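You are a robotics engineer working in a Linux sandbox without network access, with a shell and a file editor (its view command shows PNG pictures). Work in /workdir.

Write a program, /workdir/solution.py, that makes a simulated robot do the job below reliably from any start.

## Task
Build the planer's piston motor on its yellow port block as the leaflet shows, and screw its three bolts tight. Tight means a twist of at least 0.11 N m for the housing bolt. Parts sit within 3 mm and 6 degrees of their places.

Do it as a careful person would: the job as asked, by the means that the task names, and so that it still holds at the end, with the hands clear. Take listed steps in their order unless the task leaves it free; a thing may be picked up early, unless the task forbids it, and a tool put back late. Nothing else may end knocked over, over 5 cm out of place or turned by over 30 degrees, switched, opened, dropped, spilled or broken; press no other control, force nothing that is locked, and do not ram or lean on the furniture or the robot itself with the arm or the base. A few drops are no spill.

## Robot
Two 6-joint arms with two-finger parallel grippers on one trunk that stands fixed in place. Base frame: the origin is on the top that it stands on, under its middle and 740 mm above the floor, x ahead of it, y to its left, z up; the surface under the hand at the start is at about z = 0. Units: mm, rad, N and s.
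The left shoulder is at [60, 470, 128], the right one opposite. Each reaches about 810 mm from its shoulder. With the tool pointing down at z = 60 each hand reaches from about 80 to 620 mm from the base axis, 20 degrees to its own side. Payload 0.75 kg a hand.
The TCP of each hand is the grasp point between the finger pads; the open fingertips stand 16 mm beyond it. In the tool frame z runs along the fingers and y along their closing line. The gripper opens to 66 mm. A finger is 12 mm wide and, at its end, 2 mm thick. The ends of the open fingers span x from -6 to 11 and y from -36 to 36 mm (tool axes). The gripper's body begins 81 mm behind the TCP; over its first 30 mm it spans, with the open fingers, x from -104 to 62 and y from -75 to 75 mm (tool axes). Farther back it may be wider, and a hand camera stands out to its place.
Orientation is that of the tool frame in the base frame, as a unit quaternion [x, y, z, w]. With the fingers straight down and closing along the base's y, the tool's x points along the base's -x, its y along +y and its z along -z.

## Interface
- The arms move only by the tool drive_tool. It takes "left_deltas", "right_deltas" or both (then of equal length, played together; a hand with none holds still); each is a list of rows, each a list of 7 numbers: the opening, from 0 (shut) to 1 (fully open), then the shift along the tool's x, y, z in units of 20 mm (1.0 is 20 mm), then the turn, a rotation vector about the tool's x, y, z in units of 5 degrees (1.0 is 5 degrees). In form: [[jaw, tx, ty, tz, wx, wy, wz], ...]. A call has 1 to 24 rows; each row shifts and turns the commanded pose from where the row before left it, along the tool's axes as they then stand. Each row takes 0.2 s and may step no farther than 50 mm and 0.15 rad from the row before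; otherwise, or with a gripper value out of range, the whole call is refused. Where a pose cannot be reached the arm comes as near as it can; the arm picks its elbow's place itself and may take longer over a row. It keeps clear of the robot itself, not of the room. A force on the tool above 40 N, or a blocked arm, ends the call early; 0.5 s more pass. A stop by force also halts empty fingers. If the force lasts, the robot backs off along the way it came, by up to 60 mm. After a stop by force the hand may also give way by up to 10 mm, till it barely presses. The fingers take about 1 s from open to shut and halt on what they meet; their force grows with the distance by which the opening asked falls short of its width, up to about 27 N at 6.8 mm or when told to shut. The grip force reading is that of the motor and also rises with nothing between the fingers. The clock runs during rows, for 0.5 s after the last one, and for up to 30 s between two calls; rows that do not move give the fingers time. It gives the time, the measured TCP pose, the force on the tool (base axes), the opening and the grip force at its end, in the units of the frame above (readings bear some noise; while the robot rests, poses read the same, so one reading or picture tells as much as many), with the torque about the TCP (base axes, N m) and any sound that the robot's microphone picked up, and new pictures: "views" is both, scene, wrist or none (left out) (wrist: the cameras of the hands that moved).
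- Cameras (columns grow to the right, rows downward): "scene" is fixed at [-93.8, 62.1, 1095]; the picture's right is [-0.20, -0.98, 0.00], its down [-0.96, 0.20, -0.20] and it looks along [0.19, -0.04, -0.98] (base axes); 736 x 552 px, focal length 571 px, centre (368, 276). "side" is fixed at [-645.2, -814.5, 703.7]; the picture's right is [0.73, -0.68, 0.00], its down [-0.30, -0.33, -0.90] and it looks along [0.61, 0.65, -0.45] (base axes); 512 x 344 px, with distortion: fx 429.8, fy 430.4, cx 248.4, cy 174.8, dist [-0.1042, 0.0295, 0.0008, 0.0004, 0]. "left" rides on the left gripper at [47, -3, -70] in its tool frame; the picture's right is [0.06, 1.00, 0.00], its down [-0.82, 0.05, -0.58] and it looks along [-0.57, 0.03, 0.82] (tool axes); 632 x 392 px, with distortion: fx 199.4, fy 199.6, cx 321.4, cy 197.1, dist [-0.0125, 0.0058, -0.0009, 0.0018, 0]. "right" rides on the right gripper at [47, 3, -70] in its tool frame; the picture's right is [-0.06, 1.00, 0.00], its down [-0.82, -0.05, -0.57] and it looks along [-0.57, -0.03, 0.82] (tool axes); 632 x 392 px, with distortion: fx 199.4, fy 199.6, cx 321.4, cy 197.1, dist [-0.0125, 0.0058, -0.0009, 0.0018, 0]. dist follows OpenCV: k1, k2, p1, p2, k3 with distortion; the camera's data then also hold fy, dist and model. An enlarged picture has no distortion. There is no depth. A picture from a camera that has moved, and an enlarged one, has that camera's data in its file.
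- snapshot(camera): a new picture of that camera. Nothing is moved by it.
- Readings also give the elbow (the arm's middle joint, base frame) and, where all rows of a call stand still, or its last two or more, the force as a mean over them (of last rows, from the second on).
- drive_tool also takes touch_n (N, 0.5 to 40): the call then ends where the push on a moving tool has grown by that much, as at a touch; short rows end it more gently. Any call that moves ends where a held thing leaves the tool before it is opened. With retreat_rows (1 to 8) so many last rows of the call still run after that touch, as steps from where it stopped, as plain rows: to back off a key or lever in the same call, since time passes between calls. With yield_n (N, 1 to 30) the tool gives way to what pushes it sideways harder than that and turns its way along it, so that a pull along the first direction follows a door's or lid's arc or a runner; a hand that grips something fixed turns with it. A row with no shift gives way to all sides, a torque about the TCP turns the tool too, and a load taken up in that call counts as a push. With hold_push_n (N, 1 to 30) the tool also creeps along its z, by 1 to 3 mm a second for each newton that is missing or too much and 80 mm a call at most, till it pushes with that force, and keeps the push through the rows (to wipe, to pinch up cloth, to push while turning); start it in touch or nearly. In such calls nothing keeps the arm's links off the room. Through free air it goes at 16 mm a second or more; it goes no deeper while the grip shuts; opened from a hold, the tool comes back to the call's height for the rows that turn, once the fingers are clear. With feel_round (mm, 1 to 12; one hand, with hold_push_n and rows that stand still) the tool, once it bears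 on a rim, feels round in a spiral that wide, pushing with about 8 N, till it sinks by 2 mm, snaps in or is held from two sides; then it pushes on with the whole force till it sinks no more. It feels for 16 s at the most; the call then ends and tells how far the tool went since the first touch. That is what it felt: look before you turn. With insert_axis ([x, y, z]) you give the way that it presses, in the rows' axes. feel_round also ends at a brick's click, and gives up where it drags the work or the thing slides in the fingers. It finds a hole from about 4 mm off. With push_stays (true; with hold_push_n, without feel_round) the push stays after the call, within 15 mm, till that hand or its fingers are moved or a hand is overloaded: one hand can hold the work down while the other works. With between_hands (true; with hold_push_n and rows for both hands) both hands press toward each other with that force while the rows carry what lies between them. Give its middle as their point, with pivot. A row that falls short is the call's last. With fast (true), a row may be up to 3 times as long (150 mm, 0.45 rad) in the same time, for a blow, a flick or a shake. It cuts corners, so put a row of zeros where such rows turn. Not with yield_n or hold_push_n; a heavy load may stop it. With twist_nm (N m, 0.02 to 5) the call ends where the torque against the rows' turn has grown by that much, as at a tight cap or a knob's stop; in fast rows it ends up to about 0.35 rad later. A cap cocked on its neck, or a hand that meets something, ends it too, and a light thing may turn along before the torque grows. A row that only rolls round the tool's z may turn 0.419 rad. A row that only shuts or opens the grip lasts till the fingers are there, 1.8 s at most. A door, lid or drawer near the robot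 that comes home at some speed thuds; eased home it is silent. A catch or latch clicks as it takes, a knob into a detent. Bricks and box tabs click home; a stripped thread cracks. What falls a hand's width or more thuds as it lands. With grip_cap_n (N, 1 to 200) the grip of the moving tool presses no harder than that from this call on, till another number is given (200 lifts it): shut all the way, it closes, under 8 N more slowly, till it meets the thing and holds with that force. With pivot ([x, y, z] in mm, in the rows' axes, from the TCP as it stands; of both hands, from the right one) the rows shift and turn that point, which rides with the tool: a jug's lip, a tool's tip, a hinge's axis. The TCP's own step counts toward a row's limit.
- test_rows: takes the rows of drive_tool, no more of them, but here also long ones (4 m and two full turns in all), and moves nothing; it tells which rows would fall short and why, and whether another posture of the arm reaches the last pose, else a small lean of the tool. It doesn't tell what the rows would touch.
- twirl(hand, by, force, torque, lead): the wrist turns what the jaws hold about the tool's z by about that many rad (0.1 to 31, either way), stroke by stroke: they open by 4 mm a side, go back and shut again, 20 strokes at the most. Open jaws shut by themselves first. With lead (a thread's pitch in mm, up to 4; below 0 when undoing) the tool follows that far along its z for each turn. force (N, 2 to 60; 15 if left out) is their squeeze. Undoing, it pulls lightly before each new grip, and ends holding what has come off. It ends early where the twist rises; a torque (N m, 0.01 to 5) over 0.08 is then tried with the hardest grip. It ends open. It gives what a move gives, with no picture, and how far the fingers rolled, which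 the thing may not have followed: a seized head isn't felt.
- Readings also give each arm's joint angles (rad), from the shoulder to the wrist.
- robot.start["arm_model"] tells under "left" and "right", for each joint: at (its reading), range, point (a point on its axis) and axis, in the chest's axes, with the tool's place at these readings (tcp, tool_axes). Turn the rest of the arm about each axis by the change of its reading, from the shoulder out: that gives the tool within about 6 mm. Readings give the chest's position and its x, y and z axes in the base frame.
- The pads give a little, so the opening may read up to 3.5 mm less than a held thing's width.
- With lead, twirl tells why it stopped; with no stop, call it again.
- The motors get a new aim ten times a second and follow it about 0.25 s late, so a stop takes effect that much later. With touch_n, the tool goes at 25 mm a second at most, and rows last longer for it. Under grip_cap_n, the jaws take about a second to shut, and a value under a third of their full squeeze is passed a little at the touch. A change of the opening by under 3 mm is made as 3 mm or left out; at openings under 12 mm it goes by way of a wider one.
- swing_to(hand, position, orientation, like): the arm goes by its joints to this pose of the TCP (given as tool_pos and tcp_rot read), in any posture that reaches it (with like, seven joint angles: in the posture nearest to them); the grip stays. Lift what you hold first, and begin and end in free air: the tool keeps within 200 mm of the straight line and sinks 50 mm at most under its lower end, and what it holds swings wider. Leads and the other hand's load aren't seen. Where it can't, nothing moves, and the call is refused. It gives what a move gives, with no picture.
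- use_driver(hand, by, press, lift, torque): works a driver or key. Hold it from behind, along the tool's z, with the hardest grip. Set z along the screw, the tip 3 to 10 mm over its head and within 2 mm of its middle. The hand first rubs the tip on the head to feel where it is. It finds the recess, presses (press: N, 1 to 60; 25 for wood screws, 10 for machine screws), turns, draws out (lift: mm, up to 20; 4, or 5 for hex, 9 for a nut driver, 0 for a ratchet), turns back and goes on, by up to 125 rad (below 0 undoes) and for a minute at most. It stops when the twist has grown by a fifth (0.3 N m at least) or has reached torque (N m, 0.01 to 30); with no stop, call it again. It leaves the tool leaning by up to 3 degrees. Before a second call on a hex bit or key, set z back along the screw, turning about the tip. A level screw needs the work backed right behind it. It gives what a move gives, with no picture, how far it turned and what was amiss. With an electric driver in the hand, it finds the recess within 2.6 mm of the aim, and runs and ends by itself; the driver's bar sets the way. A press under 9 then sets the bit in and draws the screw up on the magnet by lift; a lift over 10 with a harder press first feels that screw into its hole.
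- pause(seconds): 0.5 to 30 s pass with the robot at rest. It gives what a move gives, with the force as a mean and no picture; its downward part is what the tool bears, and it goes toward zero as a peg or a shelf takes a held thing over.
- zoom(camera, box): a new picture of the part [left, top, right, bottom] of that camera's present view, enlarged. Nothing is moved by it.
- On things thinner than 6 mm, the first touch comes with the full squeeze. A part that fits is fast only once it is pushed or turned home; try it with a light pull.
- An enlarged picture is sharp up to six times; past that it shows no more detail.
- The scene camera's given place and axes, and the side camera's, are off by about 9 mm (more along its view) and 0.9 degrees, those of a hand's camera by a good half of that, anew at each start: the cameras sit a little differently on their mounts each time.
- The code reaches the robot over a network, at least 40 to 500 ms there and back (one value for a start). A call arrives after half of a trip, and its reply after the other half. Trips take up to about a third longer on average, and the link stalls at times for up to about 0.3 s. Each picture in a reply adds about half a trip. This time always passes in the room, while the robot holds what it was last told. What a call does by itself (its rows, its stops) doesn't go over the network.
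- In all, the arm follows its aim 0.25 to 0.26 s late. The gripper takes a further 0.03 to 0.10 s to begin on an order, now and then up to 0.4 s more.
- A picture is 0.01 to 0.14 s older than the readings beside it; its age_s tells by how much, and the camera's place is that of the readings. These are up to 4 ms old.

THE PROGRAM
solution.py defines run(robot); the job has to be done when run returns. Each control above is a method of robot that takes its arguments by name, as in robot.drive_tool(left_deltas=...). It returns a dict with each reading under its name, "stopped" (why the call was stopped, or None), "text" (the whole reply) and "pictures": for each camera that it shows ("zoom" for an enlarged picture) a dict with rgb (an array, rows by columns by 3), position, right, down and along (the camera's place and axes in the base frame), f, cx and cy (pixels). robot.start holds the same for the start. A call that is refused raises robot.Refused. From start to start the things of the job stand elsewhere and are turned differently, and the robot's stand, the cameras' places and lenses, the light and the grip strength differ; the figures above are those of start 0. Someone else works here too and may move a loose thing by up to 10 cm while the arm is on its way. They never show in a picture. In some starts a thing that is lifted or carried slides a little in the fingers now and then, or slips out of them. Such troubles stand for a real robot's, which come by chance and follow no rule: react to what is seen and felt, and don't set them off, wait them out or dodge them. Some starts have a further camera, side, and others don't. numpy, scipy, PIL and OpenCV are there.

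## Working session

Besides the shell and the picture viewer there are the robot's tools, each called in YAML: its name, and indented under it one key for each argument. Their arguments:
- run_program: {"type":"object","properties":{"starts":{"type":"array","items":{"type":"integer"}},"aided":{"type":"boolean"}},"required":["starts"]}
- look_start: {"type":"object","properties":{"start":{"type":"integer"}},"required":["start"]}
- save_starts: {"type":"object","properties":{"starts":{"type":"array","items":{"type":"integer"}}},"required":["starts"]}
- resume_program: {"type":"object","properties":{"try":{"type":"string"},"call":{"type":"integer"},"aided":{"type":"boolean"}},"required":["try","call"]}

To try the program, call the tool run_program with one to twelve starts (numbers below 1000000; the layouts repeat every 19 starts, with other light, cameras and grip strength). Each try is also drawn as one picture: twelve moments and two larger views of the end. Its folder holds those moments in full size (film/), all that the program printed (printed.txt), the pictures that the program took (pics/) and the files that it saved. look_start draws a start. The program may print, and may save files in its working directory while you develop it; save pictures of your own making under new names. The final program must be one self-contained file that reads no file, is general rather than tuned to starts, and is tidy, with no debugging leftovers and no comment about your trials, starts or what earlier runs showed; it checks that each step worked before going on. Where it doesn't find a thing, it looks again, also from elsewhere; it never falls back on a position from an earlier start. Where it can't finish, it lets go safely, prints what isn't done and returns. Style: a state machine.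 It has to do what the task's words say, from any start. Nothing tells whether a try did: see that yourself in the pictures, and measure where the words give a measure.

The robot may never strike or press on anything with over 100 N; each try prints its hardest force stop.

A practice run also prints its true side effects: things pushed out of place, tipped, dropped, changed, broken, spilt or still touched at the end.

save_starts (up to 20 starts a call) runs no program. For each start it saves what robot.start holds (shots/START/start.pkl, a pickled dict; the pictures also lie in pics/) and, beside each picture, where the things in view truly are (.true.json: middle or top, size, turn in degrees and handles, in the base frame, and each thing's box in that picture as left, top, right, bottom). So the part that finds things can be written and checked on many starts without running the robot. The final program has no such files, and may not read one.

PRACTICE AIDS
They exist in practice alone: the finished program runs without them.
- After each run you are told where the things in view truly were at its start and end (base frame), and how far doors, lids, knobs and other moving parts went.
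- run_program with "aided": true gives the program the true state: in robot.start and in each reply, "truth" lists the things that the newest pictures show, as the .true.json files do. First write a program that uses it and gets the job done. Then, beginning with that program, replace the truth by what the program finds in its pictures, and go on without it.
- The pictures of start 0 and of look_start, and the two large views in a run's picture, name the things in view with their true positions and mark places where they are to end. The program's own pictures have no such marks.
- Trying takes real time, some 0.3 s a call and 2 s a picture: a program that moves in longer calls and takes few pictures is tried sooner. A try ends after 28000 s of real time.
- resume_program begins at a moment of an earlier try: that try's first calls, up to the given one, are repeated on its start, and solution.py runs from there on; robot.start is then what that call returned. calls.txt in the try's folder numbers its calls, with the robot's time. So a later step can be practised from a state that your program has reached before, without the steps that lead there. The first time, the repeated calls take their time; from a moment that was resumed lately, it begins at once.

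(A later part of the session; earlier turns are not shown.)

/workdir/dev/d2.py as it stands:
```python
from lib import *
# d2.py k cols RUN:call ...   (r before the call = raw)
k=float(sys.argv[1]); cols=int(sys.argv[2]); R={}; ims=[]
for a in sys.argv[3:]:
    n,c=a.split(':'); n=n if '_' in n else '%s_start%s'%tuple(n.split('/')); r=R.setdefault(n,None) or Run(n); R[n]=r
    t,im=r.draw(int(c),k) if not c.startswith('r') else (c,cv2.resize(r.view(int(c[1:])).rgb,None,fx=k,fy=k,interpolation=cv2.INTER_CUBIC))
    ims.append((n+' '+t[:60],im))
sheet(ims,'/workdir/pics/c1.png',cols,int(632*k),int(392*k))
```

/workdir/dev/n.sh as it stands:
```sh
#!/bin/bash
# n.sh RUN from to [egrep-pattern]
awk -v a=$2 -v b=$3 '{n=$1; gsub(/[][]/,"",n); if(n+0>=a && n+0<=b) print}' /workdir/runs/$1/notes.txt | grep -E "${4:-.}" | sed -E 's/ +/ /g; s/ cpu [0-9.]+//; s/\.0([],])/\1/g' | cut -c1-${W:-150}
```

run_program:
  starts: [0,1,2,3,4,5,6,7,8,9,10,11]

```text
start 0: the program ran to its end; ended at 1798 s after 897 calls; force stops 1, the hardest at 47 N; side effects: none; picture: runs/045_start0/film.png
truly, at the start (base frame, mm): valve plate middle [75.0, 145.0, 16.0], turned -70.0 degrees; cylinder barrel middle [175.0, 179.0, 24.0], turned -86.0 degrees; ball guide middle [295.0, 129.0, 7.0], turned -108.0 degrees; piston retainer middle [75.0, 235.0, 15.0], turned -90.0 degrees; motor piston middle [59.0, -169.0, 29.0], turned -90.0 degrees; motor piston middle [59.0, -215.0, 29.0], turned -90.0 degrees; motor piston middle [59.0, -261.0, 29.0], turned -90.0 degrees; motor piston middle [105.0, -169.0, 29.0], turned -90.0 degrees; motor piston middle [105.0, -215.0, 29.0], turned -90.0 degrees; motor piston middle [105.0, -261.0, 29.0], turned -90.0 degrees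; motor piston middle [151.0, -169.0, 29.0], turned -90.0 degrees; motor piston middle [151.0, -215.0, 29.0], turned -90.0 degrees; motor piston middle [151.0, -261.0, 29.0], turned -90.0 degrees; drive shaft middle [250.0, -166.0, 58.0], turned -90.0 degrees; thrust plate middle [75.0, 325.0, 16.0], turned -90.0 degrees; motor housing middle [210.0, 320.0, 49.0], turned -80.0 degrees
truly, at the end (base frame, mm): valve plate middle [210.0, 0.0, 51.0], turned -89.0 degrees; cylinder barrel middle [210.0, 0.0, 77.0], turned -88.0 degrees; ball guide middle [210.0, 0.0, 100.0], turned -118.0 degrees; piston retainer middle [210.0, 0.0, 103.0], turned -88.0 degrees; motor piston middle [213.0, 21.0, 85.0], turned -107.0 degrees; motor piston middle [226.0, 14.0, 85.0], turned -104.0 degrees; motor piston middle [232.0, 0.0, 85.0], turned -100.0 degrees; motor piston middle [190.0, -9.0, 85.0], turned -92.0 degrees; motor piston middle [190.0, 7.0, 85.0], turned -96.0 degrees; motor piston middle [199.0, 18.0, 85.0], turned -92.0 degrees; motor piston middle [227.0, -14.0, 85.0], turned -121.0 degrees; motor piston middle [214.0, -22.0, 85.0], turned -102.0 degrees; motor piston middle [200.0, -19.0, 85.0], turned -73.0 degrees; drive shaft middle [210.0, 0.0, 108.0], turned -90.0 degrees; thrust plate middle [210.0, 0.0, 112.0], turned -70.0 degrees; motor housing middle [219.0, 0.0, 93.0], turned -89.0 degrees
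Trouble: rehearsed drop
Trouble: rehearsed drop
Trouble: the housing bolt cannot be taken as it lies
Trouble: the housing bolt cannot be taken as it lies
Trouble: the housing bolt cannot be taken as it lies
Trouble: the housing bolt cannot be taken as it lies
Trouble: the arm fell short
Trouble: stopped in row 3 (right hand): the force on the tool passed its limit at 47 N (the readings are from after the stop); the commanded pose is now the measured one
Trouble: the housing bolt cannot be taken as it lies
Trouble: the housing bolt cannot be taken as it lies
Trouble: the housing bolt cannot be taken as it lies
Trouble: the housing bolt cannot be taken as it lies
Not fitted: housing bolt
Bolts not tight: 3
calls 897 wall 2957 cpu 284

start 1: the program ran to its end; ended at 2857 s after 1338 calls; force stops 0; side effects: none; picture: runs/045_start1/film.png
truly, at the start (base frame, mm): valve plate middle [75.0, 145.0, 16.0], turned -70.0 degrees; cylinder barrel middle [180.0, 167.0, 24.0], turned -102.0 degrees; ball guide middle [262.0, 170.0, 7.0], turned -65.0 degrees; piston retainer middle [75.0, 235.0, 15.0], turned -90.0 degrees; motor piston middle [59.0, -169.0, 29.0], turned -90.0 degrees; motor piston middle [59.0, -215.0, 29.0], turned -90.0 degrees; motor piston middle [59.0, -261.0, 29.0], turned -90.0 degrees; motor piston middle [105.0, -169.0, 29.0], turned -90.0 degrees; motor piston middle [105.0, -215.0, 29.0], turned -90.0 degrees; motor piston middle [105.0, -261.0, 29.0], turned -90.0 degrees; motor piston middle [151.0, -169.0, 29.0], turned -90.0 degrees; motor piston middle [151.0, -215.0, 29.0], turned -90.0 degrees; motor piston middle [151.0, -261.0, 29.0], turned -90.0 degrees; drive shaft middle [250.0, -166.0, 58.0],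 turned -90.0 degrees; thrust plate middle [75.0, 325.0, 16.0], turned -90.0 degrees; motor housing middle [226.0, 285.0, 49.0], turned -89.0 degrees
truly, at the end (base frame, mm): cylinder barrel middle [210.0, 0.0, 77.0], turned -90.0 degrees; ball guide middle [210.0, 0.0, 100.0], turned -86.0 degrees; piston retainer middle [210.0, 0.0, 103.0], turned -90.0 degrees; motor piston middle [214.0, 21.0, 85.0], turned -112.0 degrees; motor piston middle [227.0, 14.0, 85.0], turned -107.0 degrees; motor piston middle [232.0, 0.0, 85.0], turned -107.0 degrees; motor piston middle [190.0, -7.0, 85.0], turned -95.0 degrees; motor piston middle [199.0, -19.0, 85.0], turned -125.0 degrees; motor piston middle [199.0, 19.0, 85.0], turned -94.0 degrees; motor piston middle [226.0, -14.0, 85.0], turned -122.0 degrees; motor piston middle [214.0, -21.0, 85.0], turned -94.0 degrees; motor piston middle [190.0, 7.0, 85.0], turned -75.0 degrees; drive shaft middle [210.0, 0.0, 108.0], turned -88.0 degrees; thrust plate middle [210.0, 0.0, 112.0], turned -73.0 degrees; motor housing middle [219.0, 0.0, 93.0], turned -91.0 degrees; housing bolt middle [267.0, 14.0, 16.0], turned 20.0 degrees
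Trouble: stopped in row 8 (right hand): the held thing left the tool; the commanded pose is now the measured one
Trouble: stopped in row 7 (right hand): the held thing left the tool; the commanded pose is now the measured one
Trouble: rehearsed drop
Trouble: the housing bolt is nowhere to be seen
Not fitted: housing bolt, housing bolt, housing bolt
Bolts not tight: 3
calls 1338 wall 3840 cpu 809

start 2: the program ran to its end; ended at 2203 s after 1235 calls; force stops 1, the hardest at 40 N; side effects: none; picture: runs/045_start2/film.png
truly, at the start (base frame, mm): valve plate middle [75.0, 145.0, 16.0], turned -70.0 degrees; cylinder barrel middle [161.0, 146.0, 24.0], turned -96.0 degrees; ball guide middle [236.0, 163.0, 7.0], turned -112.0 degrees; piston retainer middle [75.0, 235.0, 15.0], turned -90.0 degrees; motor piston middle [59.0, -169.0, 29.0], turned -90.0 degrees; motor piston middle [59.0, -215.0, 29.0], turned -90.0 degrees; motor piston middle [59.0, -261.0, 29.0], turned -90.0 degrees; motor piston middle [105.0, -169.0, 29.0], turned -90.0 degrees; motor piston middle [105.0, -215.0, 29.0], turned -90.0 degrees; motor piston middle [105.0, -261.0, 29.0], turned -90.0 degrees; motor piston middle [151.0, -169.0, 29.0], turned -90.0 degrees; motor piston middle [151.0, -215.0, 29.0], turned -90.0 degrees; motor piston middle [151.0, -261.0, 29.0], turned -90.0 degrees; drive shaft middle [250.0, -166.0, 58.0], turned -90.0 degrees; thrust plate middle [75.0, 325.0, 16.0], turned -90.0 degrees; motor housing middle [286.0, 265.0, 49.0], turned -102.0 degrees
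truly, at the end (base frame, mm): valve plate middle [210.0, 0.0, 51.0], turned -91.0 degrees; cylinder barrel middle [210.0, 0.0, 77.0], turned -89.0 degrees; ball guide middle [210.0, 0.0, 100.0], turned -128.0 degrees; piston retainer middle [210.0, 0.0, 103.0], turned -89.0 degrees; motor piston middle [200.0, -19.0, 85.0], turned -130.0 degrees; motor piston middle [214.0, -21.0, 85.0], turned -121.0 degrees; motor piston middle [227.0, -13.0, 85.0], turned -121.0 degrees; motor piston middle [199.0, 18.0, 85.0], turned -107.0 degrees; motor piston middle [190.0, 7.0, 85.0], turned -103.0 degrees; motor piston middle [190.0, -8.0, 85.0], turned -100.0 degrees; motor piston middle [232.0, 0.0, 85.0], turned -101.0 degrees; motor piston middle [226.0, 14.0, 85.0], turned -82.0 degrees; motor piston middle [213.0, 21.0, 85.0], turned -74.0 degrees; drive shaft middle [210.0, 0.0, 108.0], turned -91.0 degrees; thrust plate middle [210.0, 0.0, 112.0], turned -78.0 degrees; motor housing middle [218.0, 0.0, 93.0], turned -90.0 degrees
Trouble: stopped in row 8 (left hand): the held thing left the tool; the commanded pose is now the measured one
Trouble: stopped in row 7 (right hand): the force on the tool passed its limit at 40 N (the readings are from after the stop); the commanded pose is now the measured one
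Trouble: rehearsed drop
Trouble: rehearsed drop
The motor is built and its bolts are tight.
calls 1235 wall 2927 cpu 233

start 3: the program ran to its end; ended at 2770 s after 1240 calls; force stops 0; side effects: none; picture: runs/045_start3/film.png
truly, at the start (base frame, mm): valve plate middle [75.0, 145.0, 16.0], turned -70.0 degrees; cylinder barrel middle [174.0, 146.0, 24.0], turned -76.0 degrees; ball guide middle [307.0, 158.0, 7.0], turned -117.0 degrees; piston retainer middle [75.0, 235.0, 15.0], turned -90.0 degrees; motor piston middle [59.0, -169.0, 29.0], turned -90.0 degrees; motor piston middle [59.0, -215.0, 29.0], turned -90.0 degrees; motor piston middle [59.0, -261.0, 29.0], turned -90.0 degrees; motor piston middle [105.0, -169.0, 29.0], turned -90.0 degrees; motor piston middle [105.0, -215.0, 29.0], turned -90.0 degrees; motor piston middle [105.0, -261.0, 29.0], turned -90.0 degrees; motor piston middle [151.0, -169.0, 29.0], turned -90.0 degrees; motor piston middle [151.0, -215.0, 29.0], turned -90.0 degrees; motor piston middle [151.0, -261.0, 29.0], turned -90.0 degrees; drive shaft middle [250.0, -166.0, 58.0], turned -90.0 degrees; thrust plate middle [75.0, 325.0, 16.0], turned -90.0 degrees; motor housing middle [290.0, 276.0, 49.0], turned -80.0 degrees
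truly, at the end (base frame, mm): valve plate middle [210.0, 0.0, 51.0], turned -90.0 degrees; cylinder barrel middle [210.0, 0.0, 77.0], turned -89.0 degrees; ball guide middle [210.0, 0.0, 100.0], turned -137.0 degrees; piston retainer middle [210.0, 0.0, 103.0], turned -90.0 degrees; motor piston middle [213.0, 21.0, 85.0], turned -110.0 degrees; motor piston middle [227.0, 14.0, 85.0], turned -105.0 degrees; motor piston middle [232.0, 0.0, 85.0], turned -108.0 degrees; motor piston middle [190.0, -8.0, 85.0], turned -101.0 degrees; drive shaft middle [210.0, 0.0, 108.0], turned -89.0 degrees; thrust plate middle [210.0, 0.0, 112.0], turned -79.0 degrees; motor housing middle [218.0, 0.0, 93.0], turned -91.0 degrees; housing bolt middle [257.0, 0.0, 85.0], turned -42.0 degrees; housing bolt middle [186.0, -41.0, 85.0], turned 171.0 degrees; housing bolt middle [187.0, 41.0, 85.0], turned -58.0 degrees; hydraulic oil bottle middle [565.0, 510.0, 109.0], turned -78.0 degrees; shaft seals box middle [565.0, -500.0, 45.0], turned -94.0 degrees
Trouble: rehearsed drop
Trouble: rehearsed drop
The motor is built and its bolts are tight.
calls 1240 wall 3419 cpu 267

start 4: the program ran to its end; ended at 2338 s after 1104 calls; force stops 0; side effects: none; picture: runs/045_start4/film.png
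truly, at the start (base frame, mm): valve plate middle [75.0, 145.0, 16.0], turned -70.0 degrees; cylinder barrel middle [165.0, 177.0, 24.0], turned -84.0 degrees; ball guide middle [237.0, 138.0, 7.0], turned -82.0 degrees; piston retainer middle [75.0, 235.0, 15.0], turned -90.0 degrees; motor piston middle [59.0, -169.0, 29.0], turned -90.0 degrees; motor piston middle [59.0, -215.0, 29.0], turned -90.0 degrees; motor piston middle [59.0, -261.0, 29.0], turned -90.0 degrees; motor piston middle [105.0, -169.0, 29.0], turned -90.0 degrees; motor piston middle [105.0, -215.0, 29.0], turned -90.0 degrees; motor piston middle [105.0, -261.0, 29.0], turned -90.0 degrees; motor piston middle [151.0, -169.0, 29.0], turned -90.0 degrees; motor piston middle [151.0, -215.0, 29.0], turned -90.0 degrees; motor piston middle [151.0, -261.0, 29.0], turned -90.0 degrees; drive shaft middle [250.0, -166.0, 58.0], turned -90.0 degrees; thrust plate middle [75.0, 325.0, 16.0], turned -90.0 degrees; motor housing middle [255.0, 313.0, 49.0], turned -98.0 degrees
truly, at the end (base frame, mm): valve plate middle [210.0, 0.0, 51.0], turned -90.0 degrees; cylinder barrel middle [210.0, 0.0, 77.0], turned -90.0 degrees; ball guide middle [210.0, 0.0, 100.0], turned -89.0 degrees; piston retainer middle [210.0, 0.0, 103.0], turned -90.0 degrees; motor piston middle [213.0, 21.0, 85.0], turned -110.0 degrees; motor piston middle [226.0, 14.0, 85.0], turned -89.0 degrees; motor piston middle [231.0, 0.0, 85.0], turned -109.0 degrees; motor piston middle [190.0, -7.0, 85.0], turned -92.0 degrees; motor piston middle [190.0, 7.0, 85.0], turned -99.0 degrees; motor piston middle [199.0, 19.0, 85.0], turned -94.0 degrees; motor piston middle [226.0, -14.0, 85.0], turned -121.0 degrees; motor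 piston middle [214.0, -21.0, 85.0], turned -146.0 degrees; motor piston middle [199.0, -18.0, 85.0], turned -43.0 degrees; drive shaft middle [210.0, 0.0, 108.0], turned -92.0 degrees; thrust plate middle [210.0, 0.0, 112.0], turned -68.0 degrees; motor housing middle [218.0, 0.0, 93.0], turned -90.0 degrees
Trouble: the hand is held up
Trouble: the hand does not get there
Trouble: rehearsed drop
Trouble: rehearsed drop
Trouble: the housing bolt cannot be taken as it lies
Trouble: the housing bolt cannot be taken as it lies
Trouble: the housing bolt cannot be taken as it lies
Trouble: the housing bolt cannot be taken as it lies
Trouble: the housing bolt cannot be taken as it lies
Trouble: the housing bolt cannot be taken as it lies
Trouble: the housing bolt cannot be taken as it lies
Trouble: the housing bolt cannot be taken as it lies
Trouble: the housing bolt cannot be taken as it lies
Trouble: the housing bolt cannot be taken as it lies
Not fitted: housing bolt
Bolts not tight: 3
calls 1104 wall 3636 cpu 613

start 5: the program ran to its end; ended at 920 s after 525 calls; force stops 0; side effects: motor shaft is still touched; picture: runs/045_start5/film.png
truly, at the start (base frame, mm): valve plate middle [75.0, 145.0, 16.0], turned -70.0 degrees; cylinder barrel middle [192.0, 155.0, 24.0], turned -79.0 degrees; ball guide middle [280.0, 202.0, 7.0], turned -82.0 degrees; piston retainer middle [75.0, 235.0, 15.0], turned -90.0 degrees; motor piston middle [59.0, -169.0, 29.0], turned -90.0 degrees; motor piston middle [59.0, -215.0, 29.0], turned -90.0 degrees; motor piston middle [59.0, -261.0, 29.0], turned -90.0 degrees; motor piston middle [105.0, -169.0, 29.0], turned -90.0 degrees; motor piston middle [105.0, -215.0, 29.0], turned -90.0 degrees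; motor piston middle [105.0, -261.0, 29.0], turned -90.0 degrees; motor piston middle [151.0, -169.0, 29.0], turned -90.0 degrees; motor piston middle [151.0, -215.0, 29.0], turned -90.0 degrees; motor piston middle [151.0, -261.0, 29.0], turned -90.0 degrees; drive shaft middle [250.0, -166.0, 58.0], turned -90.0 degrees; thrust plate middle [75.0, 325.0, 16.0], turned -90.0 degrees; motor housing middle [301.0, 310.0, 49.0], turned -55.0 degrees
truly, at the end (base frame, mm): valve plate middle [210.0, 0.0, 51.0], turned -91.0 degrees; cylinder barrel middle [212.0, 9.0, 81.0], turned -67.0 degrees; ball guide middle [214.0, 12.0, 104.0], turned 10.0 degrees; piston retainer middle [214.0, 13.0, 106.0], turned -67.0 degrees; motor piston middle [210.0, -11.0, 92.0], turned -63.0 degrees; motor piston middle [224.0, -8.0, 91.0], turned -1.0 degrees; motor piston middle [233.0, 4.0, 88.0], turned -119.0 degrees; motor piston middle [196.0, 23.0, 87.0], turned -71.0 degrees; motor piston middle [192.0, 9.0, 90.0], turned -76.0 degrees; motor piston middle [197.0, -4.0, 92.0], turned -80.0 degrees; motor piston middle [233.0, 18.0, 86.0], turned -56.0 degrees; motor piston middle [223.0, 29.0, 85.0], turned -61.0 degrees; motor piston middle [208.0, 31.0, 85.0], turned -66.0 degrees; drive shaft middle [211.0, 1.0, 148.0], turned -64.0 degrees; thrust plate middle [75.0, 325.0, 16.0], turned -90.0 degrees; motor housing middle [301.0, 310.0, 49.0], turned -55.0 degrees
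Trouble: the drive shaft does not reach its seat
Trouble: the drive shaft is held up
Trouble: a pose is out of reach
Trouble: a pose is out of reach
Trouble: a pose is out of reach
Trouble: a pose is out of reach
Trouble: a pose is out of reach
Trouble: a pose is out of reach
Trouble: a pose is out of reach
Trouble: a pose is out of reach
Trouble: a pose is out of reach
Trouble: a pose is out of reach
Not fitted: drive shaft, thrust plate, motor housing, housing bolt, housing bolt, housing bolt
Bolts not tight: 3
calls 525 wall 1766 cpu 130

start 6: the program ran to its end; ended at 2675 s after 1436 calls; force stops 0; side effects: none; picture: runs/045_start6/film.png
truly, at the start (base frame, mm): valve plate middle [75.0, 145.0, 16.0], turned -70.0 degrees; cylinder barrel middle [185.0, 140.0, 24.0], turned -82.0 degrees; ball guide middle [183.0, 206.0, 7.0], turned -90.0 degrees; piston retainer middle [75.0, 235.0, 15.0], turned -90.0 degrees; motor piston middle [59.0, -169.0, 29.0], turned -90.0 degrees; motor piston middle [59.0, -215.0, 29.0], turned -90.0 degrees; motor piston middle [59.0, -261.0, 29.0], turned -90.0 degrees; motor piston middle [105.0, -169.0, 29.0], turned -90.0 degrees; motor piston middle [105.0, -215.0, 29.0], turned -90.0 degrees; motor piston middle [105.0, -261.0, 29.0], turned -90.0 degrees; motor piston middle [151.0, -169.0, 29.0], turned -90.0 degrees; motor piston middle [151.0, -215.0, 29.0], turned -90.0 degrees; motor piston middle [151.0, -261.0, 29.0], turned -90.0 degrees; drive shaft middle [250.0, -166.0, 58.0], turned -90.0 degrees; thrust plate middle [75.0, 325.0, 16.0], turned -90.0 degrees; motor housing middle [276.0, 256.0, 49.0], turned -86.0 degrees
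truly, at the end (base frame, mm): valve plate middle [210.0, 0.0, 51.0], turned -90.0 degrees; cylinder barrel middle [210.0, 0.0, 77.0], turned -90.0 degrees; ball guide middle [210.0, 0.0, 100.0], turned -153.0 degrees; piston retainer middle [210.0, 0.0, 103.0], turned -50.0 degrees; motor piston middle [214.0, 21.0, 85.0], turned -102.0 degrees; motor piston middle [227.0, 14.0, 85.0], turned -104.0 degrees; motor piston middle [231.0, 0.0, 85.0], turned -107.0 degrees; motor piston middle [190.0, -7.0, 85.0], turned -101.0 degrees; motor piston middle [190.0, 7.0, 85.0], turned -98.0 degrees; motor piston middle [199.0, 19.0, 85.0], turned -96.0 degrees; motor piston middle [226.0, -14.0, 85.0], turned -119.0 degrees; motor piston middle [213.0, -22.0, 85.0], turned -84.0 degrees; motor piston middle [199.0, -19.0, 85.0], turned -64.0 degrees; drive shaft middle [210.0, 0.0, 108.0], turned -87.0 degrees; thrust plate middle [209.0, 0.0, 112.0], turned -69.0 degrees; motor housing middle [219.0, 0.0, 93.0], turned -90.0 degrees
Trouble: rehearsed drop
Trouble: rehearsed drop
Trouble: the housing bolt is not where it should be
The motor is built and its bolts are tight.
calls 1436 wall 3336 cpu 346

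start 7: the program ran to its end; ended at 1880 s after 1019 calls; force stops 0; side effects: none; picture: runs/045_start7/film.png
truly, at the start (base frame, mm): valve plate middle [75.0, 145.0, 16.0], turned -70.0 degrees; cylinder barrel middle [194.0, 166.0, 24.0], turned -78.0 degrees; ball guide middle [263.0, 166.0, 7.0], turned -84.0 degrees; piston retainer middle [75.0, 235.0, 15.0], turned -90.0 degrees; motor piston middle [59.0, -169.0, 29.0], turned -90.0 degrees; motor piston middle [59.0, -215.0, 29.0], turned -90.0 degrees; motor piston middle [59.0, -261.0, 29.0], turned -90.0 degrees; motor piston middle [105.0, -169.0, 29.0], turned -90.0 degrees; motor piston middle [105.0, -215.0, 29.0], turned -90.0 degrees; motor piston middle [105.0, -261.0, 29.0], turned -90.0 degrees; motor piston middle [151.0, -169.0, 29.0], turned -90.0 degrees; motor piston middle [151.0, -215.0, 29.0], turned -90.0 degrees; motor piston middle [151.0, -261.0, 29.0], turned -90.0 degrees; drive shaft middle [250.0, -166.0, 58.0], turned -90.0 degrees; thrust plate middle [75.0, 325.0, 16.0], turned -90.0 degrees; motor housing middle [314.0, 314.0, 49.0], turned -95.0 degrees
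truly, at the end (base frame, mm): valve plate middle [210.0, 0.0, 51.0], turned -90.0 degrees; cylinder barrel middle [210.0, 0.0, 77.0], turned -90.0 degrees; ball guide middle [210.0, 0.0, 100.0], turned -93.0 degrees; piston retainer middle [210.0, 0.0, 103.0], turned -90.0 degrees; motor piston middle [214.0, 21.0, 85.0], turned -112.0 degrees; motor piston middle [226.0, 14.0, 85.0], turned -110.0 degrees; motor piston middle [231.0, 0.0, 85.0], turned -110.0 degrees; motor piston middle [190.0, -7.0, 85.0], turned -93.0 degrees; motor piston middle [189.0, 8.0, 85.0], turned -93.0 degrees; motor piston middle [199.0, 19.0, 85.0], turned -94.0 degrees; motor piston middle [226.0, -14.0, 85.0], turned -122.0 degrees; motor piston middle [213.0, -21.0, 85.0], turned -83.0 degrees; motor piston middle [199.0, -19.0, 85.0], turned -78.0 degrees; drive shaft middle [210.0, 0.0, 108.0], turned -88.0 degrees; thrust plate middle [210.0, 0.0, 112.0], turned -71.0 degrees; motor housing middle [219.0, 0.0, 93.0], turned -90.0 degrees
Trouble: rehearsed drop
The motor is built and its bolts are tight.
calls 1019 wall 2474 cpu 190

start 8: the program ran to its end; ended at 2177 s after 1283 calls; force stops 0; side effects: none; picture: runs/045_start8/film.png
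truly, at the start (base frame, mm): valve plate middle [75.0, 145.0, 16.0], turned -70.0 degrees; cylinder barrel middle [199.0, 162.0, 24.0], turned -87.0 degrees; ball guide middle [266.0, 154.0, 7.0], turned -113.0 degrees; piston retainer middle [75.0, 239.0, 15.0], turned -89.0 degrees; motor piston middle [59.0, -169.0, 29.0], turned -90.0 degrees; motor piston middle [59.0, -215.0, 29.0], turned -90.0 degrees; motor piston middle [59.0, -261.0, 29.0], turned -90.0 degrees; motor piston middle [105.0, -169.0, 29.0], turned -90.0 degrees; motor piston middle [105.0, -215.0, 29.0], turned -90.0 degrees; motor piston middle [105.0, -261.0, 29.0], turned -90.0 degrees; motor piston middle [151.0, -169.0, 29.0], turned -90.0 degrees; motor piston middle [151.0, -215.0, 29.0], turned -90.0 degrees; motor piston middle [151.0, -261.0, 29.0], turned -90.0 degrees; drive shaft middle [250.0, -166.0, 58.0], turned -90.0 degrees; thrust plate middle [75.0, 325.0, 16.0], turned -90.0 degrees; motor housing middle [295.0, 296.0, 49.0], turned -66.0 degrees
truly, at the end (base frame, mm): valve plate middle [210.0, 0.0, 51.0], turned -90.0 degrees; cylinder barrel middle [210.0, 0.0, 77.0], turned -92.0 degrees; piston retainer middle [210.0, 0.0, 103.0], turned -92.0 degrees; motor piston middle [214.0, 22.0, 85.0], turned -114.0 degrees; motor piston middle [227.0, 14.0, 85.0], turned -105.0 degrees; motor piston middle [231.0, 0.0, 85.0], turned -110.0 degrees; motor piston middle [189.0, -6.0, 85.0], turned -105.0 degrees; motor piston middle [190.0, 8.0, 85.0], turned -94.0 degrees; motor piston middle [200.0, 20.0, 85.0], turned -95.0 degrees; motor piston middle [226.0, -14.0, 85.0], turned -108.0 degrees; motor piston middle [213.0, -21.0, 85.0], turned -70.0 degrees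; motor piston middle [198.0, -18.0, 85.0], turned -65.0 degrees; drive shaft middle [210.0, 0.0, 108.0], turned -90.0 degrees; thrust plate middle [210.0, 1.0, 112.0], turned -72.0 degrees; motor housing middle [218.0, 0.0, 93.0], turned -90.0 degrees; housing bolt middle [187.0, -41.0, 85.0], turned 97.0 degrees
Trouble: the ball guide is not where it should be
Trouble: stopped in row 6 (right hand): the held thing left the tool; the commanded pose is now the measured one
Trouble: rehearsed drop
Trouble: rehearsed drop
The motor is built and its bolts are tight.
calls 1283 wall 3135 cpu 234

start 9: the program ran to its end; ended at 1542 s after 776 calls; force stops 0; side effects: none; picture: runs/045_start9/film.png
truly, at the start (base frame, mm): valve plate middle [75.0, 145.0, 16.0], turned -70.0 degrees; cylinder barrel middle [167.0, 145.0, 24.0], turned -99.0 degrees; ball guide middle [278.0, 175.0, 7.0], turned -105.0 degrees; piston retainer middle [75.0, 235.0, 15.0], turned -90.0 degrees; motor piston middle [59.0, -169.0, 29.0], turned -90.0 degrees; motor piston middle [59.0, -215.0, 29.0], turned -90.0 degrees; motor piston middle [59.0, -261.0, 29.0], turned -90.0 degrees; motor piston middle [105.0, -169.0, 29.0], turned -90.0 degrees; motor piston middle [105.0, -215.0, 29.0], turned -90.0 degrees; motor piston middle [105.0, -261.0, 29.0], turned -90.0 degrees; motor piston middle [151.0, -169.0, 29.0], turned -90.0 degrees; motor piston middle [151.0, -215.0, 29.0], turned -90.0 degrees; motor piston middle [151.0, -261.0, 29.0], turned -90.0 degrees; drive shaft middle [250.0, -166.0, 58.0], turned -90.0 degrees; thrust plate middle [75.0, 325.0, 16.0], turned -90.0 degrees; motor housing middle [254.0, 289.0, 49.0], turned -57.0 degrees
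truly, at the end (base frame, mm): cylinder barrel middle [210.0, 0.0, 77.0], turned -89.0 degrees; ball guide middle [210.0, 0.0, 100.0], turned -69.0 degrees; piston retainer middle [210.0, 0.0, 103.0], turned -89.0 degrees; motor piston middle [214.0, 22.0, 85.0], turned -98.0 degrees; motor piston middle [226.0, 14.0, 85.0], turned -101.0 degrees; motor piston middle [232.0, 1.0, 85.0], turned -105.0 degrees; motor piston middle [190.0, -7.0, 85.0], turned -106.0 degrees; motor piston middle [190.0, 7.0, 85.0], turned -98.0 degrees; motor piston middle [199.0, 19.0, 85.0], turned -92.0 degrees; motor piston middle [227.0, -13.0, 85.0], turned -95.0 degrees; motor piston middle [215.0, -21.0, 85.0], turned -91.0 degrees; motor piston middle [200.0, -18.0, 85.0], turned -93.0 degrees; drive shaft middle [210.0, 0.0, 108.0], turned -88.0 degrees; thrust plate middle [210.0, 0.0, 112.0], turned -69.0 degrees; motor housing middle [218.0, 0.0, 93.0], turned -90.0 degrees; housing bolt middle [257.0, 0.0, 91.0], turned 42.0 degrees
Trouble: rehearsed drop
Trouble: the arm fell short
Trouble: the arm fell short
Trouble: the arm fell short
Trouble: the arm fell short
Trouble: the arm fell short
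Trouble: the arm fell short
Trouble: the arm fell short
Trouble: the arm fell short
Trouble: the arm fell short
Trouble: the arm fell short
Not fitted: housing bolt, housing bolt
Bolts not tight: 3
calls 776 wall 2481 cpu 277

start 10: the program ran to its end; ended at 2587 s after 1448 calls; force stops 1, the hardest at 47 N; side effects: none; picture: runs/045_start10/film.png
truly, at the start (base frame, mm): valve plate middle [75.0, 145.0, 16.0], turned -70.0 degrees; cylinder barrel middle [174.0, 145.0, 24.0], turned -101.0 degrees; ball guide middle [255.0, 147.0, 7.0], turned -67.0 degrees; piston retainer middle [75.0, 235.0, 15.0], turned -90.0 degrees; motor piston middle [59.0, -169.0, 29.0], turned -90.0 degrees; motor piston middle [59.0, -215.0, 29.0], turned -90.0 degrees; motor piston middle [59.0, -261.0, 29.0], turned -90.0 degrees; motor piston middle [105.0, -169.0, 29.0], turned -90.0 degrees; motor piston middle [105.0, -215.0, 29.0], turned -90.0 degrees; motor piston middle [105.0, -261.0, 29.0], turned -90.0 degrees; motor piston middle [151.0, -169.0, 29.0], turned -90.0 degrees; motor piston middle [151.0, -215.0, 29.0], turned -90.0 degrees; motor piston middle [151.0, -261.0, 29.0], turned -90.0 degrees; drive shaft middle [250.0, -166.0, 58.0], turned -90.0 degrees; thrust plate middle [75.0, 325.0, 16.0], turned -90.0 degrees; motor housing middle [273.0, 266.0, 49.0], turned -49.0 degrees
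truly, at the end (base frame, mm): cylinder barrel middle [210.0, 0.0, 77.0], turned -71.0 degrees; ball guide middle [210.0, 0.0, 100.0], turned -57.0 degrees; piston retainer middle [210.0, 0.0, 103.0], turned -70.0 degrees; motor piston middle [206.0, 21.0, 85.0], turned -91.0 degrees; motor piston middle [206.0, -22.0, 85.0], turned -179.0 degrees; motor piston middle [230.0, 7.0, 85.0], turned -81.0 degrees; motor piston middle [193.0, -14.0, 85.0], turned -82.0 degrees; motor piston middle [188.0, -1.0, 85.0], turned -78.0 degrees; motor piston middle [193.0, 13.0, 85.0], turned -73.0 degrees; motor piston middle [230.0, -8.0, 85.0], turned -100.0 degrees; motor piston middle [220.0, -19.0, 85.0], turned -72.0 degrees; motor piston middle [221.0, 18.0, 85.0], turned -41.0 degrees; drive shaft middle [210.0, 0.0, 108.0], turned -72.0 degrees; thrust plate middle [210.0, 0.0, 112.0], turned -73.0 degrees; motor housing middle [219.0, 0.0, 93.0], turned -90.0 degrees; housing bolt middle [187.0, -41.0, 85.0], turned -115.0 degrees
Trouble: the ball guide is not where it should be
Trouble: stopped in row 7 (right hand): the held thing left the tool; the commanded pose is now the measured one
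Trouble: stopped in row 7 (right hand): the held thing left the tool; the commanded pose is now the measured one
Trouble: rehearsed drop
Trouble: rehearsed drop
Trouble: stopped in row 7 (right hand): the held thing left the tool; the commanded pose is now the measured one
Trouble: stopped in row 4 (right hand): the force on the tool passed its limit at 47 N (the readings are from after the stop); the commanded pose is now the measured one
The motor is built and its bolts are tight.
calls 1448 wall 3262 cpu 305

start 11: the program ran to its end; ended at 2125 s after 1207 calls; force stops 0; side effects: none; picture: runs/045_start11/film.png
truly, at the start (base frame, mm): valve plate middle [75.0, 145.0, 16.0], turned -70.0 degrees; cylinder barrel middle [181.0, 143.0, 24.0], turned -92.0 degrees; ball guide middle [180.0, 211.0, 7.0], turned -93.0 degrees; piston retainer middle [75.0, 235.0, 15.0], turned -90.0 degrees; motor piston middle [59.0, -169.0, 29.0], turned -90.0 degrees; motor piston middle [59.0, -215.0, 29.0], turned -90.0 degrees; motor piston middle [59.0, -261.0, 29.0], turned -90.0 degrees; motor piston middle [105.0, -169.0, 29.0], turned -90.0 degrees; motor piston middle [105.0, -215.0, 29.0], turned -90.0 degrees; motor piston middle [105.0, -261.0, 29.0], turned -90.0 degrees; motor piston middle [151.0, -169.0, 29.0], turned -90.0 degrees; motor piston middle [151.0, -215.0, 29.0], turned -90.0 degrees; motor piston middle [151.0, -261.0, 29.0], turned -90.0 degrees; drive shaft middle [250.0, -166.0, 58.0], turned -90.0 degrees; thrust plate middle [75.0, 325.0, 16.0], turned -90.0 degrees; motor housing middle [182.0, 327.0, 49.0], turned -79.0 degrees
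truly, at the end (base frame, mm): valve plate middle [210.0, 0.0, 51.0], turned -90.0 degrees; cylinder barrel middle [210.0, 0.0, 77.0], turned -90.0 degrees; ball guide middle [210.0, 0.0, 100.0], turned -120.0 degrees; piston retainer middle [210.0, 0.0, 103.0], turned -90.0 degrees; motor piston middle [199.0, -19.0, 85.0], turned -78.0 degrees; motor piston middle [214.0, -21.0, 85.0], turned -91.0 degrees; motor piston middle [226.0, -14.0, 85.0], turned -139.0 degrees; motor piston middle [200.0, 19.0, 85.0], turned -99.0 degrees; motor piston middle [190.0, 7.0, 85.0], turned -95.0 degrees; motor piston middle [190.0, -8.0, 85.0], turned -94.0 degrees; motor piston middle [232.0, 0.0, 85.0], turned -95.0 degrees; motor piston middle [227.0, 14.0, 85.0], turned -75.0 degrees; motor piston middle [214.0, 21.0, 85.0], turned -87.0 degrees; drive shaft middle [210.0, 0.0, 108.0], turned -89.0 degrees; thrust plate middle [210.0, 0.0, 112.0], turned -76.0 degrees; motor housing middle [218.0, 0.0, 93.0], turned -90.0 degrees
Trouble: stopped in row 7 (left hand): the held thing left the tool; the commanded pose is now the measured one
Trouble: rehearsed drop
The motor is built and its bolts are tight.
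calls 1207 wall 2755 cpu 247
```

```bash
cd /workdir; grep -n TROUBLE runs/045_start5/notes.txt | cut -c1-150 | head -4; n=$(grep TROUBLE runs/045_start5/notes.txt | head -1 | sed 's/\].*//;s/\[//'); W=175 dev/n.sh 045_start5 $((n-42)) $((n+32)) ' h |TROUBLE|STATE|SLID|fit |GRASP|PLACED|SOUND' | grep -v 'fit port block'
```

```text
914:[503] TROUBLE fit drive shaft 6 Trouble('the drive shaft does not reach its seat')
952:[524] TROUBLE fit drive shaft 6 Trouble('the drive shaft is held up')
954:[524] TROUBLE recover drive shaft 6 Trouble('a pose is out of reach')
956:[524] TROUBLE recover drive shaft 6 Trouble('a pose is out of reach')
[461] fit drive shaft f 568 sup 0.57 mer 0.57 d [-0.48 0.16 -0.92] [-0.31 0.51 -0.01] chi 1.3
[461] fit drive shaft f 568 sup 0.57 mer 0.57 d [-0.48 0.13 -1.02] [-0.35 0.53 -0.14] chi 0.8
[462] GRASPED drive shaft 15.2 [ 1.3 0.5 109.48] [-0.01 0.61 61.85]
[462] STATE fit drive shaft 6 t=805
[464] fit drive shaft f 453 sup 0.52 mer 0.52 d [0.12 0.36 0.85] [ 0.58 -0.18 0. ] chi 1.0
[464] fit drive shaft f 453 sup 0.52 mer 0.52 d [0.11 0.37 0.97] [ 0.62 -0.18 0.04] chi 0.4
[464] fit cylinder barrel f 453 sup 0.51 mer 0.51 d [-0.15 0.12 -0.16] [ 0.23 -0.11 0. ] chi 1.0
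[464] fit retainer with its pistons f 453 sup 0.70 mer 0.70 d [ 0.07 -0.32 0.02] [ 0.02 0. -0.06] chi 0.5
[465] h insert z102 [-0.14 0.02 1.98] F [-2.8, -5.3, -4.5]
[466] fit drive shaft f 456 sup 0.55 mer 0.55 d [-0.07 -0.03 0.18] [ 0.02 0.03 -0. ] chi 0.2
[466] fit drive shaft f 456 sup 0.55 mer 0.55 d [-0.07 -0.03 0.19] [ 0.02 0.03 -0. ] chi 0.1
[466] fit cylinder barrel f 456 sup 0.49 mer 0.48 d [ 0. 0.13 -0.41] [ 0.37 -0.14 0.01] chi 1.3
[466] fit retainer with its pistons f 456 sup 0.68 mer 0.68 d [-0.02 -0.08 0.29] [ 0. -0.01 -0.19] chi 0.4
[467] h enter z101 [ -0.09 0.41 -10.83] F [1.3, 4.9, 0.2]
[467] h insert z71 [-0.1 0.3 19.57] F [1.3, 4.9, 0.2]
[468] h sink z71 [-0.34 0.65 6.01] F [2.1, 7, 1.2]
[469] h sink z71 [-0.04 0.47 0.28] F [1.2, 3.3, 1]
[476] fit drive shaft f 451 sup 0.44 mer 0.43 d [-1.12 -1.67 1.58] [-0.9 0.55 -0.03] chi 1.5
[476] fit drive shaft f 451 sup 0.44 mer 0.44 d [-1.1 -1.66 1.72] [-0.85 0.53 -0.16] chi 0.8
[476] SLID drive shaft [ 1.94 0.53 -1.58] [-0.24 1.03 0.02]
[476] fit cylinder barrel f 451 sup 0.32 mer 0.32 d [-0.09 -0.09 0.09] [0.01 0.01 0. ] chi 0.4
[476] fit retainer with its pistons f 451 sup 0.14 mer 0.13 d [ 0.34 -0.09 0.27] [-0.01 0.12 1.62] chi 1.6
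[484] h enter z71 [ 0.04 1.51 -3.8 ] F [1.5, 3.2, 2.3]
[484] h insert z59 [-0.42 0.99 8.15] F [1.5, 3.2, 2.3]
[485] h sink z59 [-0.31 1.07 8.03] F [-1.4, -1.6, 1.8]
[493] fit drive shaft f 435 sup 0.39 mer 0.38 d [0.52 0.12 0.95] [-0.35 -0.07 0.07] chi 1.2
[493] fit drive shaft f 435 sup 0.38 mer 0.38 d [ 0.35 -0.2 0.92] [-0.55 0.03 0.27] chi 0.6
[493] fit cylinder barrel f 435 sup 0.49 mer 0.49 d [-0.07 -0.09 0.09] [-0. 0. 0.] chi 0.4
[493] fit retainer with its pistons f 435 sup 0.13 mer 0.12 d [ 0.4 0.06 -0.01] [-0. 0.07 2.09] chi 1.6
[501] h enter z59 [-0.4 0.48 -5.01] F [0.8, 4.3, 13.3]
[501] h sink z55 [ 0.09 0.98 -0.65] F [0.8, 4.3, 13.3]
[502] h sink z55 [ 0.47 0.82 -0.61] F [1.7, 7, 14.6]
[503] fit drive shaft f 431 sup 0.14 mer 0.13 d [-1.12 -0.89 0.95] [-0.43 0.5 -0.12] chi 1.2
[503] fit drive shaft f 431 sup 0.28 mer 0.25 d [1.16 0.29 9.33] [-1.19 -0.23 1.12] chi 2.8
[503] SLID drive shaft [-0.83 -1.08 -9.31] [ 0.57 1.05 -1.14]
[503] fit cylinder barrel f 431 sup 0.50 mer 0.50 d [-0.01 -0.06 0.06] [-0.03 -0.01 0. ] chi 0.2
[503] fit retainer with its pistons f 431 sup 0.12 mer 0.12 d [ 0.23 -0.22 0.39] [ 0.1 0.04 -1.04] chi 1.2
[503] h insert z55 [1.49 0.84 8.65] F [1.7, 7, 14.6]
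[503] TROUBLE fit drive shaft 6 Trouble('the drive shaft does not reach its seat')
[503] STATE recover drive shaft 6 t=878
[504] STATE fit drive shaft 6 t=882
[506] fit drive shaft f 416 sup 0.28 mer 0.27 d [ 0.55 1.33 -0.31] [ 0.6 -0.23 0.03] chi 0.9
[506] fit drive shaft f 416 sup 0.42 mer 0.39 d [ 2.09 13.96 4.23] [ 9.59 -1.47 0.24] chi 2.4
[506] SLID drive shaft [-14.27 0.22 -3.67] [-0.12 -9.7 -0.27]
[506] fit cylinder barrel f 416 sup 0.23 mer 0.23 d [ 0.04 -0.07 -0.01] [0.04 0.06 0. ] chi 0.3
[506] fit retainer with its pistons f 416 sup 0.09 mer 0.07 d [-0.25 -0.68 0.89] [ 0.03 -0.07 -2.9 ] chi 1.8
[507] h insert z101 [ 0.23 -3.85 -11.29] F [2.1, 5, -0.3]
[515] fit drive shaft f 440 sup 0.22 mer 0.20 d [ 0.97 3.74 -2.29] [ 1.83 -0.45 -0.23] chi 2.7
[515] fit drive shaft f 440 sup 0.30 mer 0.28 d [ 3.48 12.51 -0.93] [ 6.53 -1.86 -3.28] chi 2.3
[515] SLID drive shaft [-12.93 -1.35 -0.75] [ 0.32 -6.75 3.34]
[515] fit cylinder barrel f 440 sup 0.04 mer 0.04 d [ 0. -0.02 -0.05] [0.02 0. 0. ] chi 0.1
[515] fit retainer with its pistons f 440 sup 0.11 mer 0.11 d [ 0.11 -0.02 -0.2 ] [ 0.02 0.01 -4.27] chi 0.9
[523] h enter z101 [ 0.26 -4.92 -12.97] F [1.5, 7.6, 9.2]
[523] h insert z71 [ 0.25 -5.03 17.43] F [1.5, 7.6, 9.2]
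[524] h sink z71 [ 0.94 -2.54 17.41] F [0.9, 5.5, 17.3]
[524] TROUBLE fit drive shaft 6 Trouble('the drive shaft is held up')
[524] STATE recover drive shaft 6 t=918
[524] TROUBLE recover drive shaft 6 Trouble('a pose is out of reach')
[524] STATE recover drive shaft 6 t=918
[524] TROUBLE recover drive shaft 6 Trouble('a pose is out of reach')
[524] STATE recover drive shaft 6 t=918
[524] TROUBLE recover drive shaft 6 Trouble('a pose is out of reach')
[524] STATE recover drive shaft 6 t=918
[524] TROUBLE recover drive shaft 6 Trouble('a pose is out of reach')
[524] STATE recover drive shaft 6 t=918
[524] TROUBLE recover drive shaft 6 Trouble('a pose is out of reach')
[524] STATE recover drive shaft 6 t=918
[524] TROUBLE recover drive shaft 6 Trouble('a pose is out of reach')
[524] STATE recover drive shaft 6 t=918
[524] TROUBLE recover drive shaft 6 Trouble('a pose is out of reach')
[524] STATE recover drive shaft 6 t=918
[524] TROUBLE recover drive shaft 6 Trouble('a pose is out of reach')
[524] STATE recover drive shaft 6 t=918
[524] TROUBLE recover drive shaft 6 Trouble('a pose is out of reach')
[524] STATE give_up drive shaft 6 t=918
[525] TROUBLE give_up drive shaft 6 Trouble('a pose is out of reach')
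```

```bash
cd /workdir/dev; python3 d2.py 1 2 045/5:466 045/5:476 045/5:493 045/5:503 045/5:506 045/5:515; W=175 ./n.sh 045_start5 467 486 ' mv '
```

```text
[467] mv r n 3 dq [ 1 -11 48 -2 -39 1] mm [-0.1 0.8 -4.4] tcp [206.4 4.2 199.1] contact
[468] mv r n 2 dq [ -1 -12 48 1 -41 0] mm [-0.1 1. -5.3] tcp [206.5 4.5 185.5] contact
[469] mv r n 1 dq [ 0 -10 27 -2 -22 0] mm [ 0.1 0.7 -2.7] tcp [206.6 4.1 179.8] contact
[470] mv r n 1 dq [ 0 0 -7 0 8 0] mm [0.4 1.1 1.3] tcp [206.9 4.9 183.3] 
[471] mv r n 1 dq [0 0 4 0 2 0] mm [0.3 0.7 0.1] tcp [206.9 4.4 182.1] 
[472] mv r n 1 dq [0 0 0 1 4 0] mm [0.2 0.6 0.1] tcp [206.8 4.4 182.2] 
[473] mv r n 1 dq [0 0 0 0 3 0] mm [-1. 1.1 0.3] tcp [205.6 4.9 182.4] 
[474] mv r n 1 dq [ 0 0 0 -4 4 0] mm [-0.4 0.9 -0. ] tcp [205.8 4.7 182.4] 
[475] mv r n 1 dq [ 0 0 0 -3 4 0] mm [-0.3 0.3 0.2] tcp [206. 4.1 182.6] 
[477] mv r n 1 dq [ 0 -21 41 -3 -40 0] mm [-0.3 1. 1.9] tcp [206.1 4.2 182.3] 
[478] mv r n 1 dq [ 0 0 6 -3 -2 0] mm [-0.3 1.2 1.4] tcp [206.1 4.5 181.8] 
[479] mv r n 1 dq [ 0 0 4 -3 2 0] mm [-0.4 0.5 1.2] tcp [205.9 3.7 181.7] 
[480] mv r n 1 dq [ 0 0 4 -2 -1 0] mm [-0.1 0.6 1. ] tcp [206.1 3.7 181.5] 
[481] mv r n 1 dq [ 0 0 0 -2 3 0] mm [-0.1 0.6 0. ] tcp [206.1 3.7 181.5] 
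[482] mv r n 1 dq [ 0 0 0 -2 3 0] mm [-0.2 0.6 0. ] tcp [206. 3.6 181.5] 
[483] mv r n 1 dq [ 0 0 0 -2 2 0] mm [-0.3 0.2 0. ] tcp [205.8 3.3 181.5] 
[484] mv r n 4 dq [ -2 3 28 2 -28 2] mm [-0.4 0.8 2.8] tcp [206.1 4.1 174.2] contact
[485] mv r n 2 dq [-3 7 6 2 -5 -1] mm [-0.8 0.3 5.1] tcp [206.2 4.1 174.1] contact
[486] mv r n 1 dq [ 0 0 18 -2 -15 0] mm [-0. 0.9 5.5] tcp [206.4 4.2 173.9] 
```

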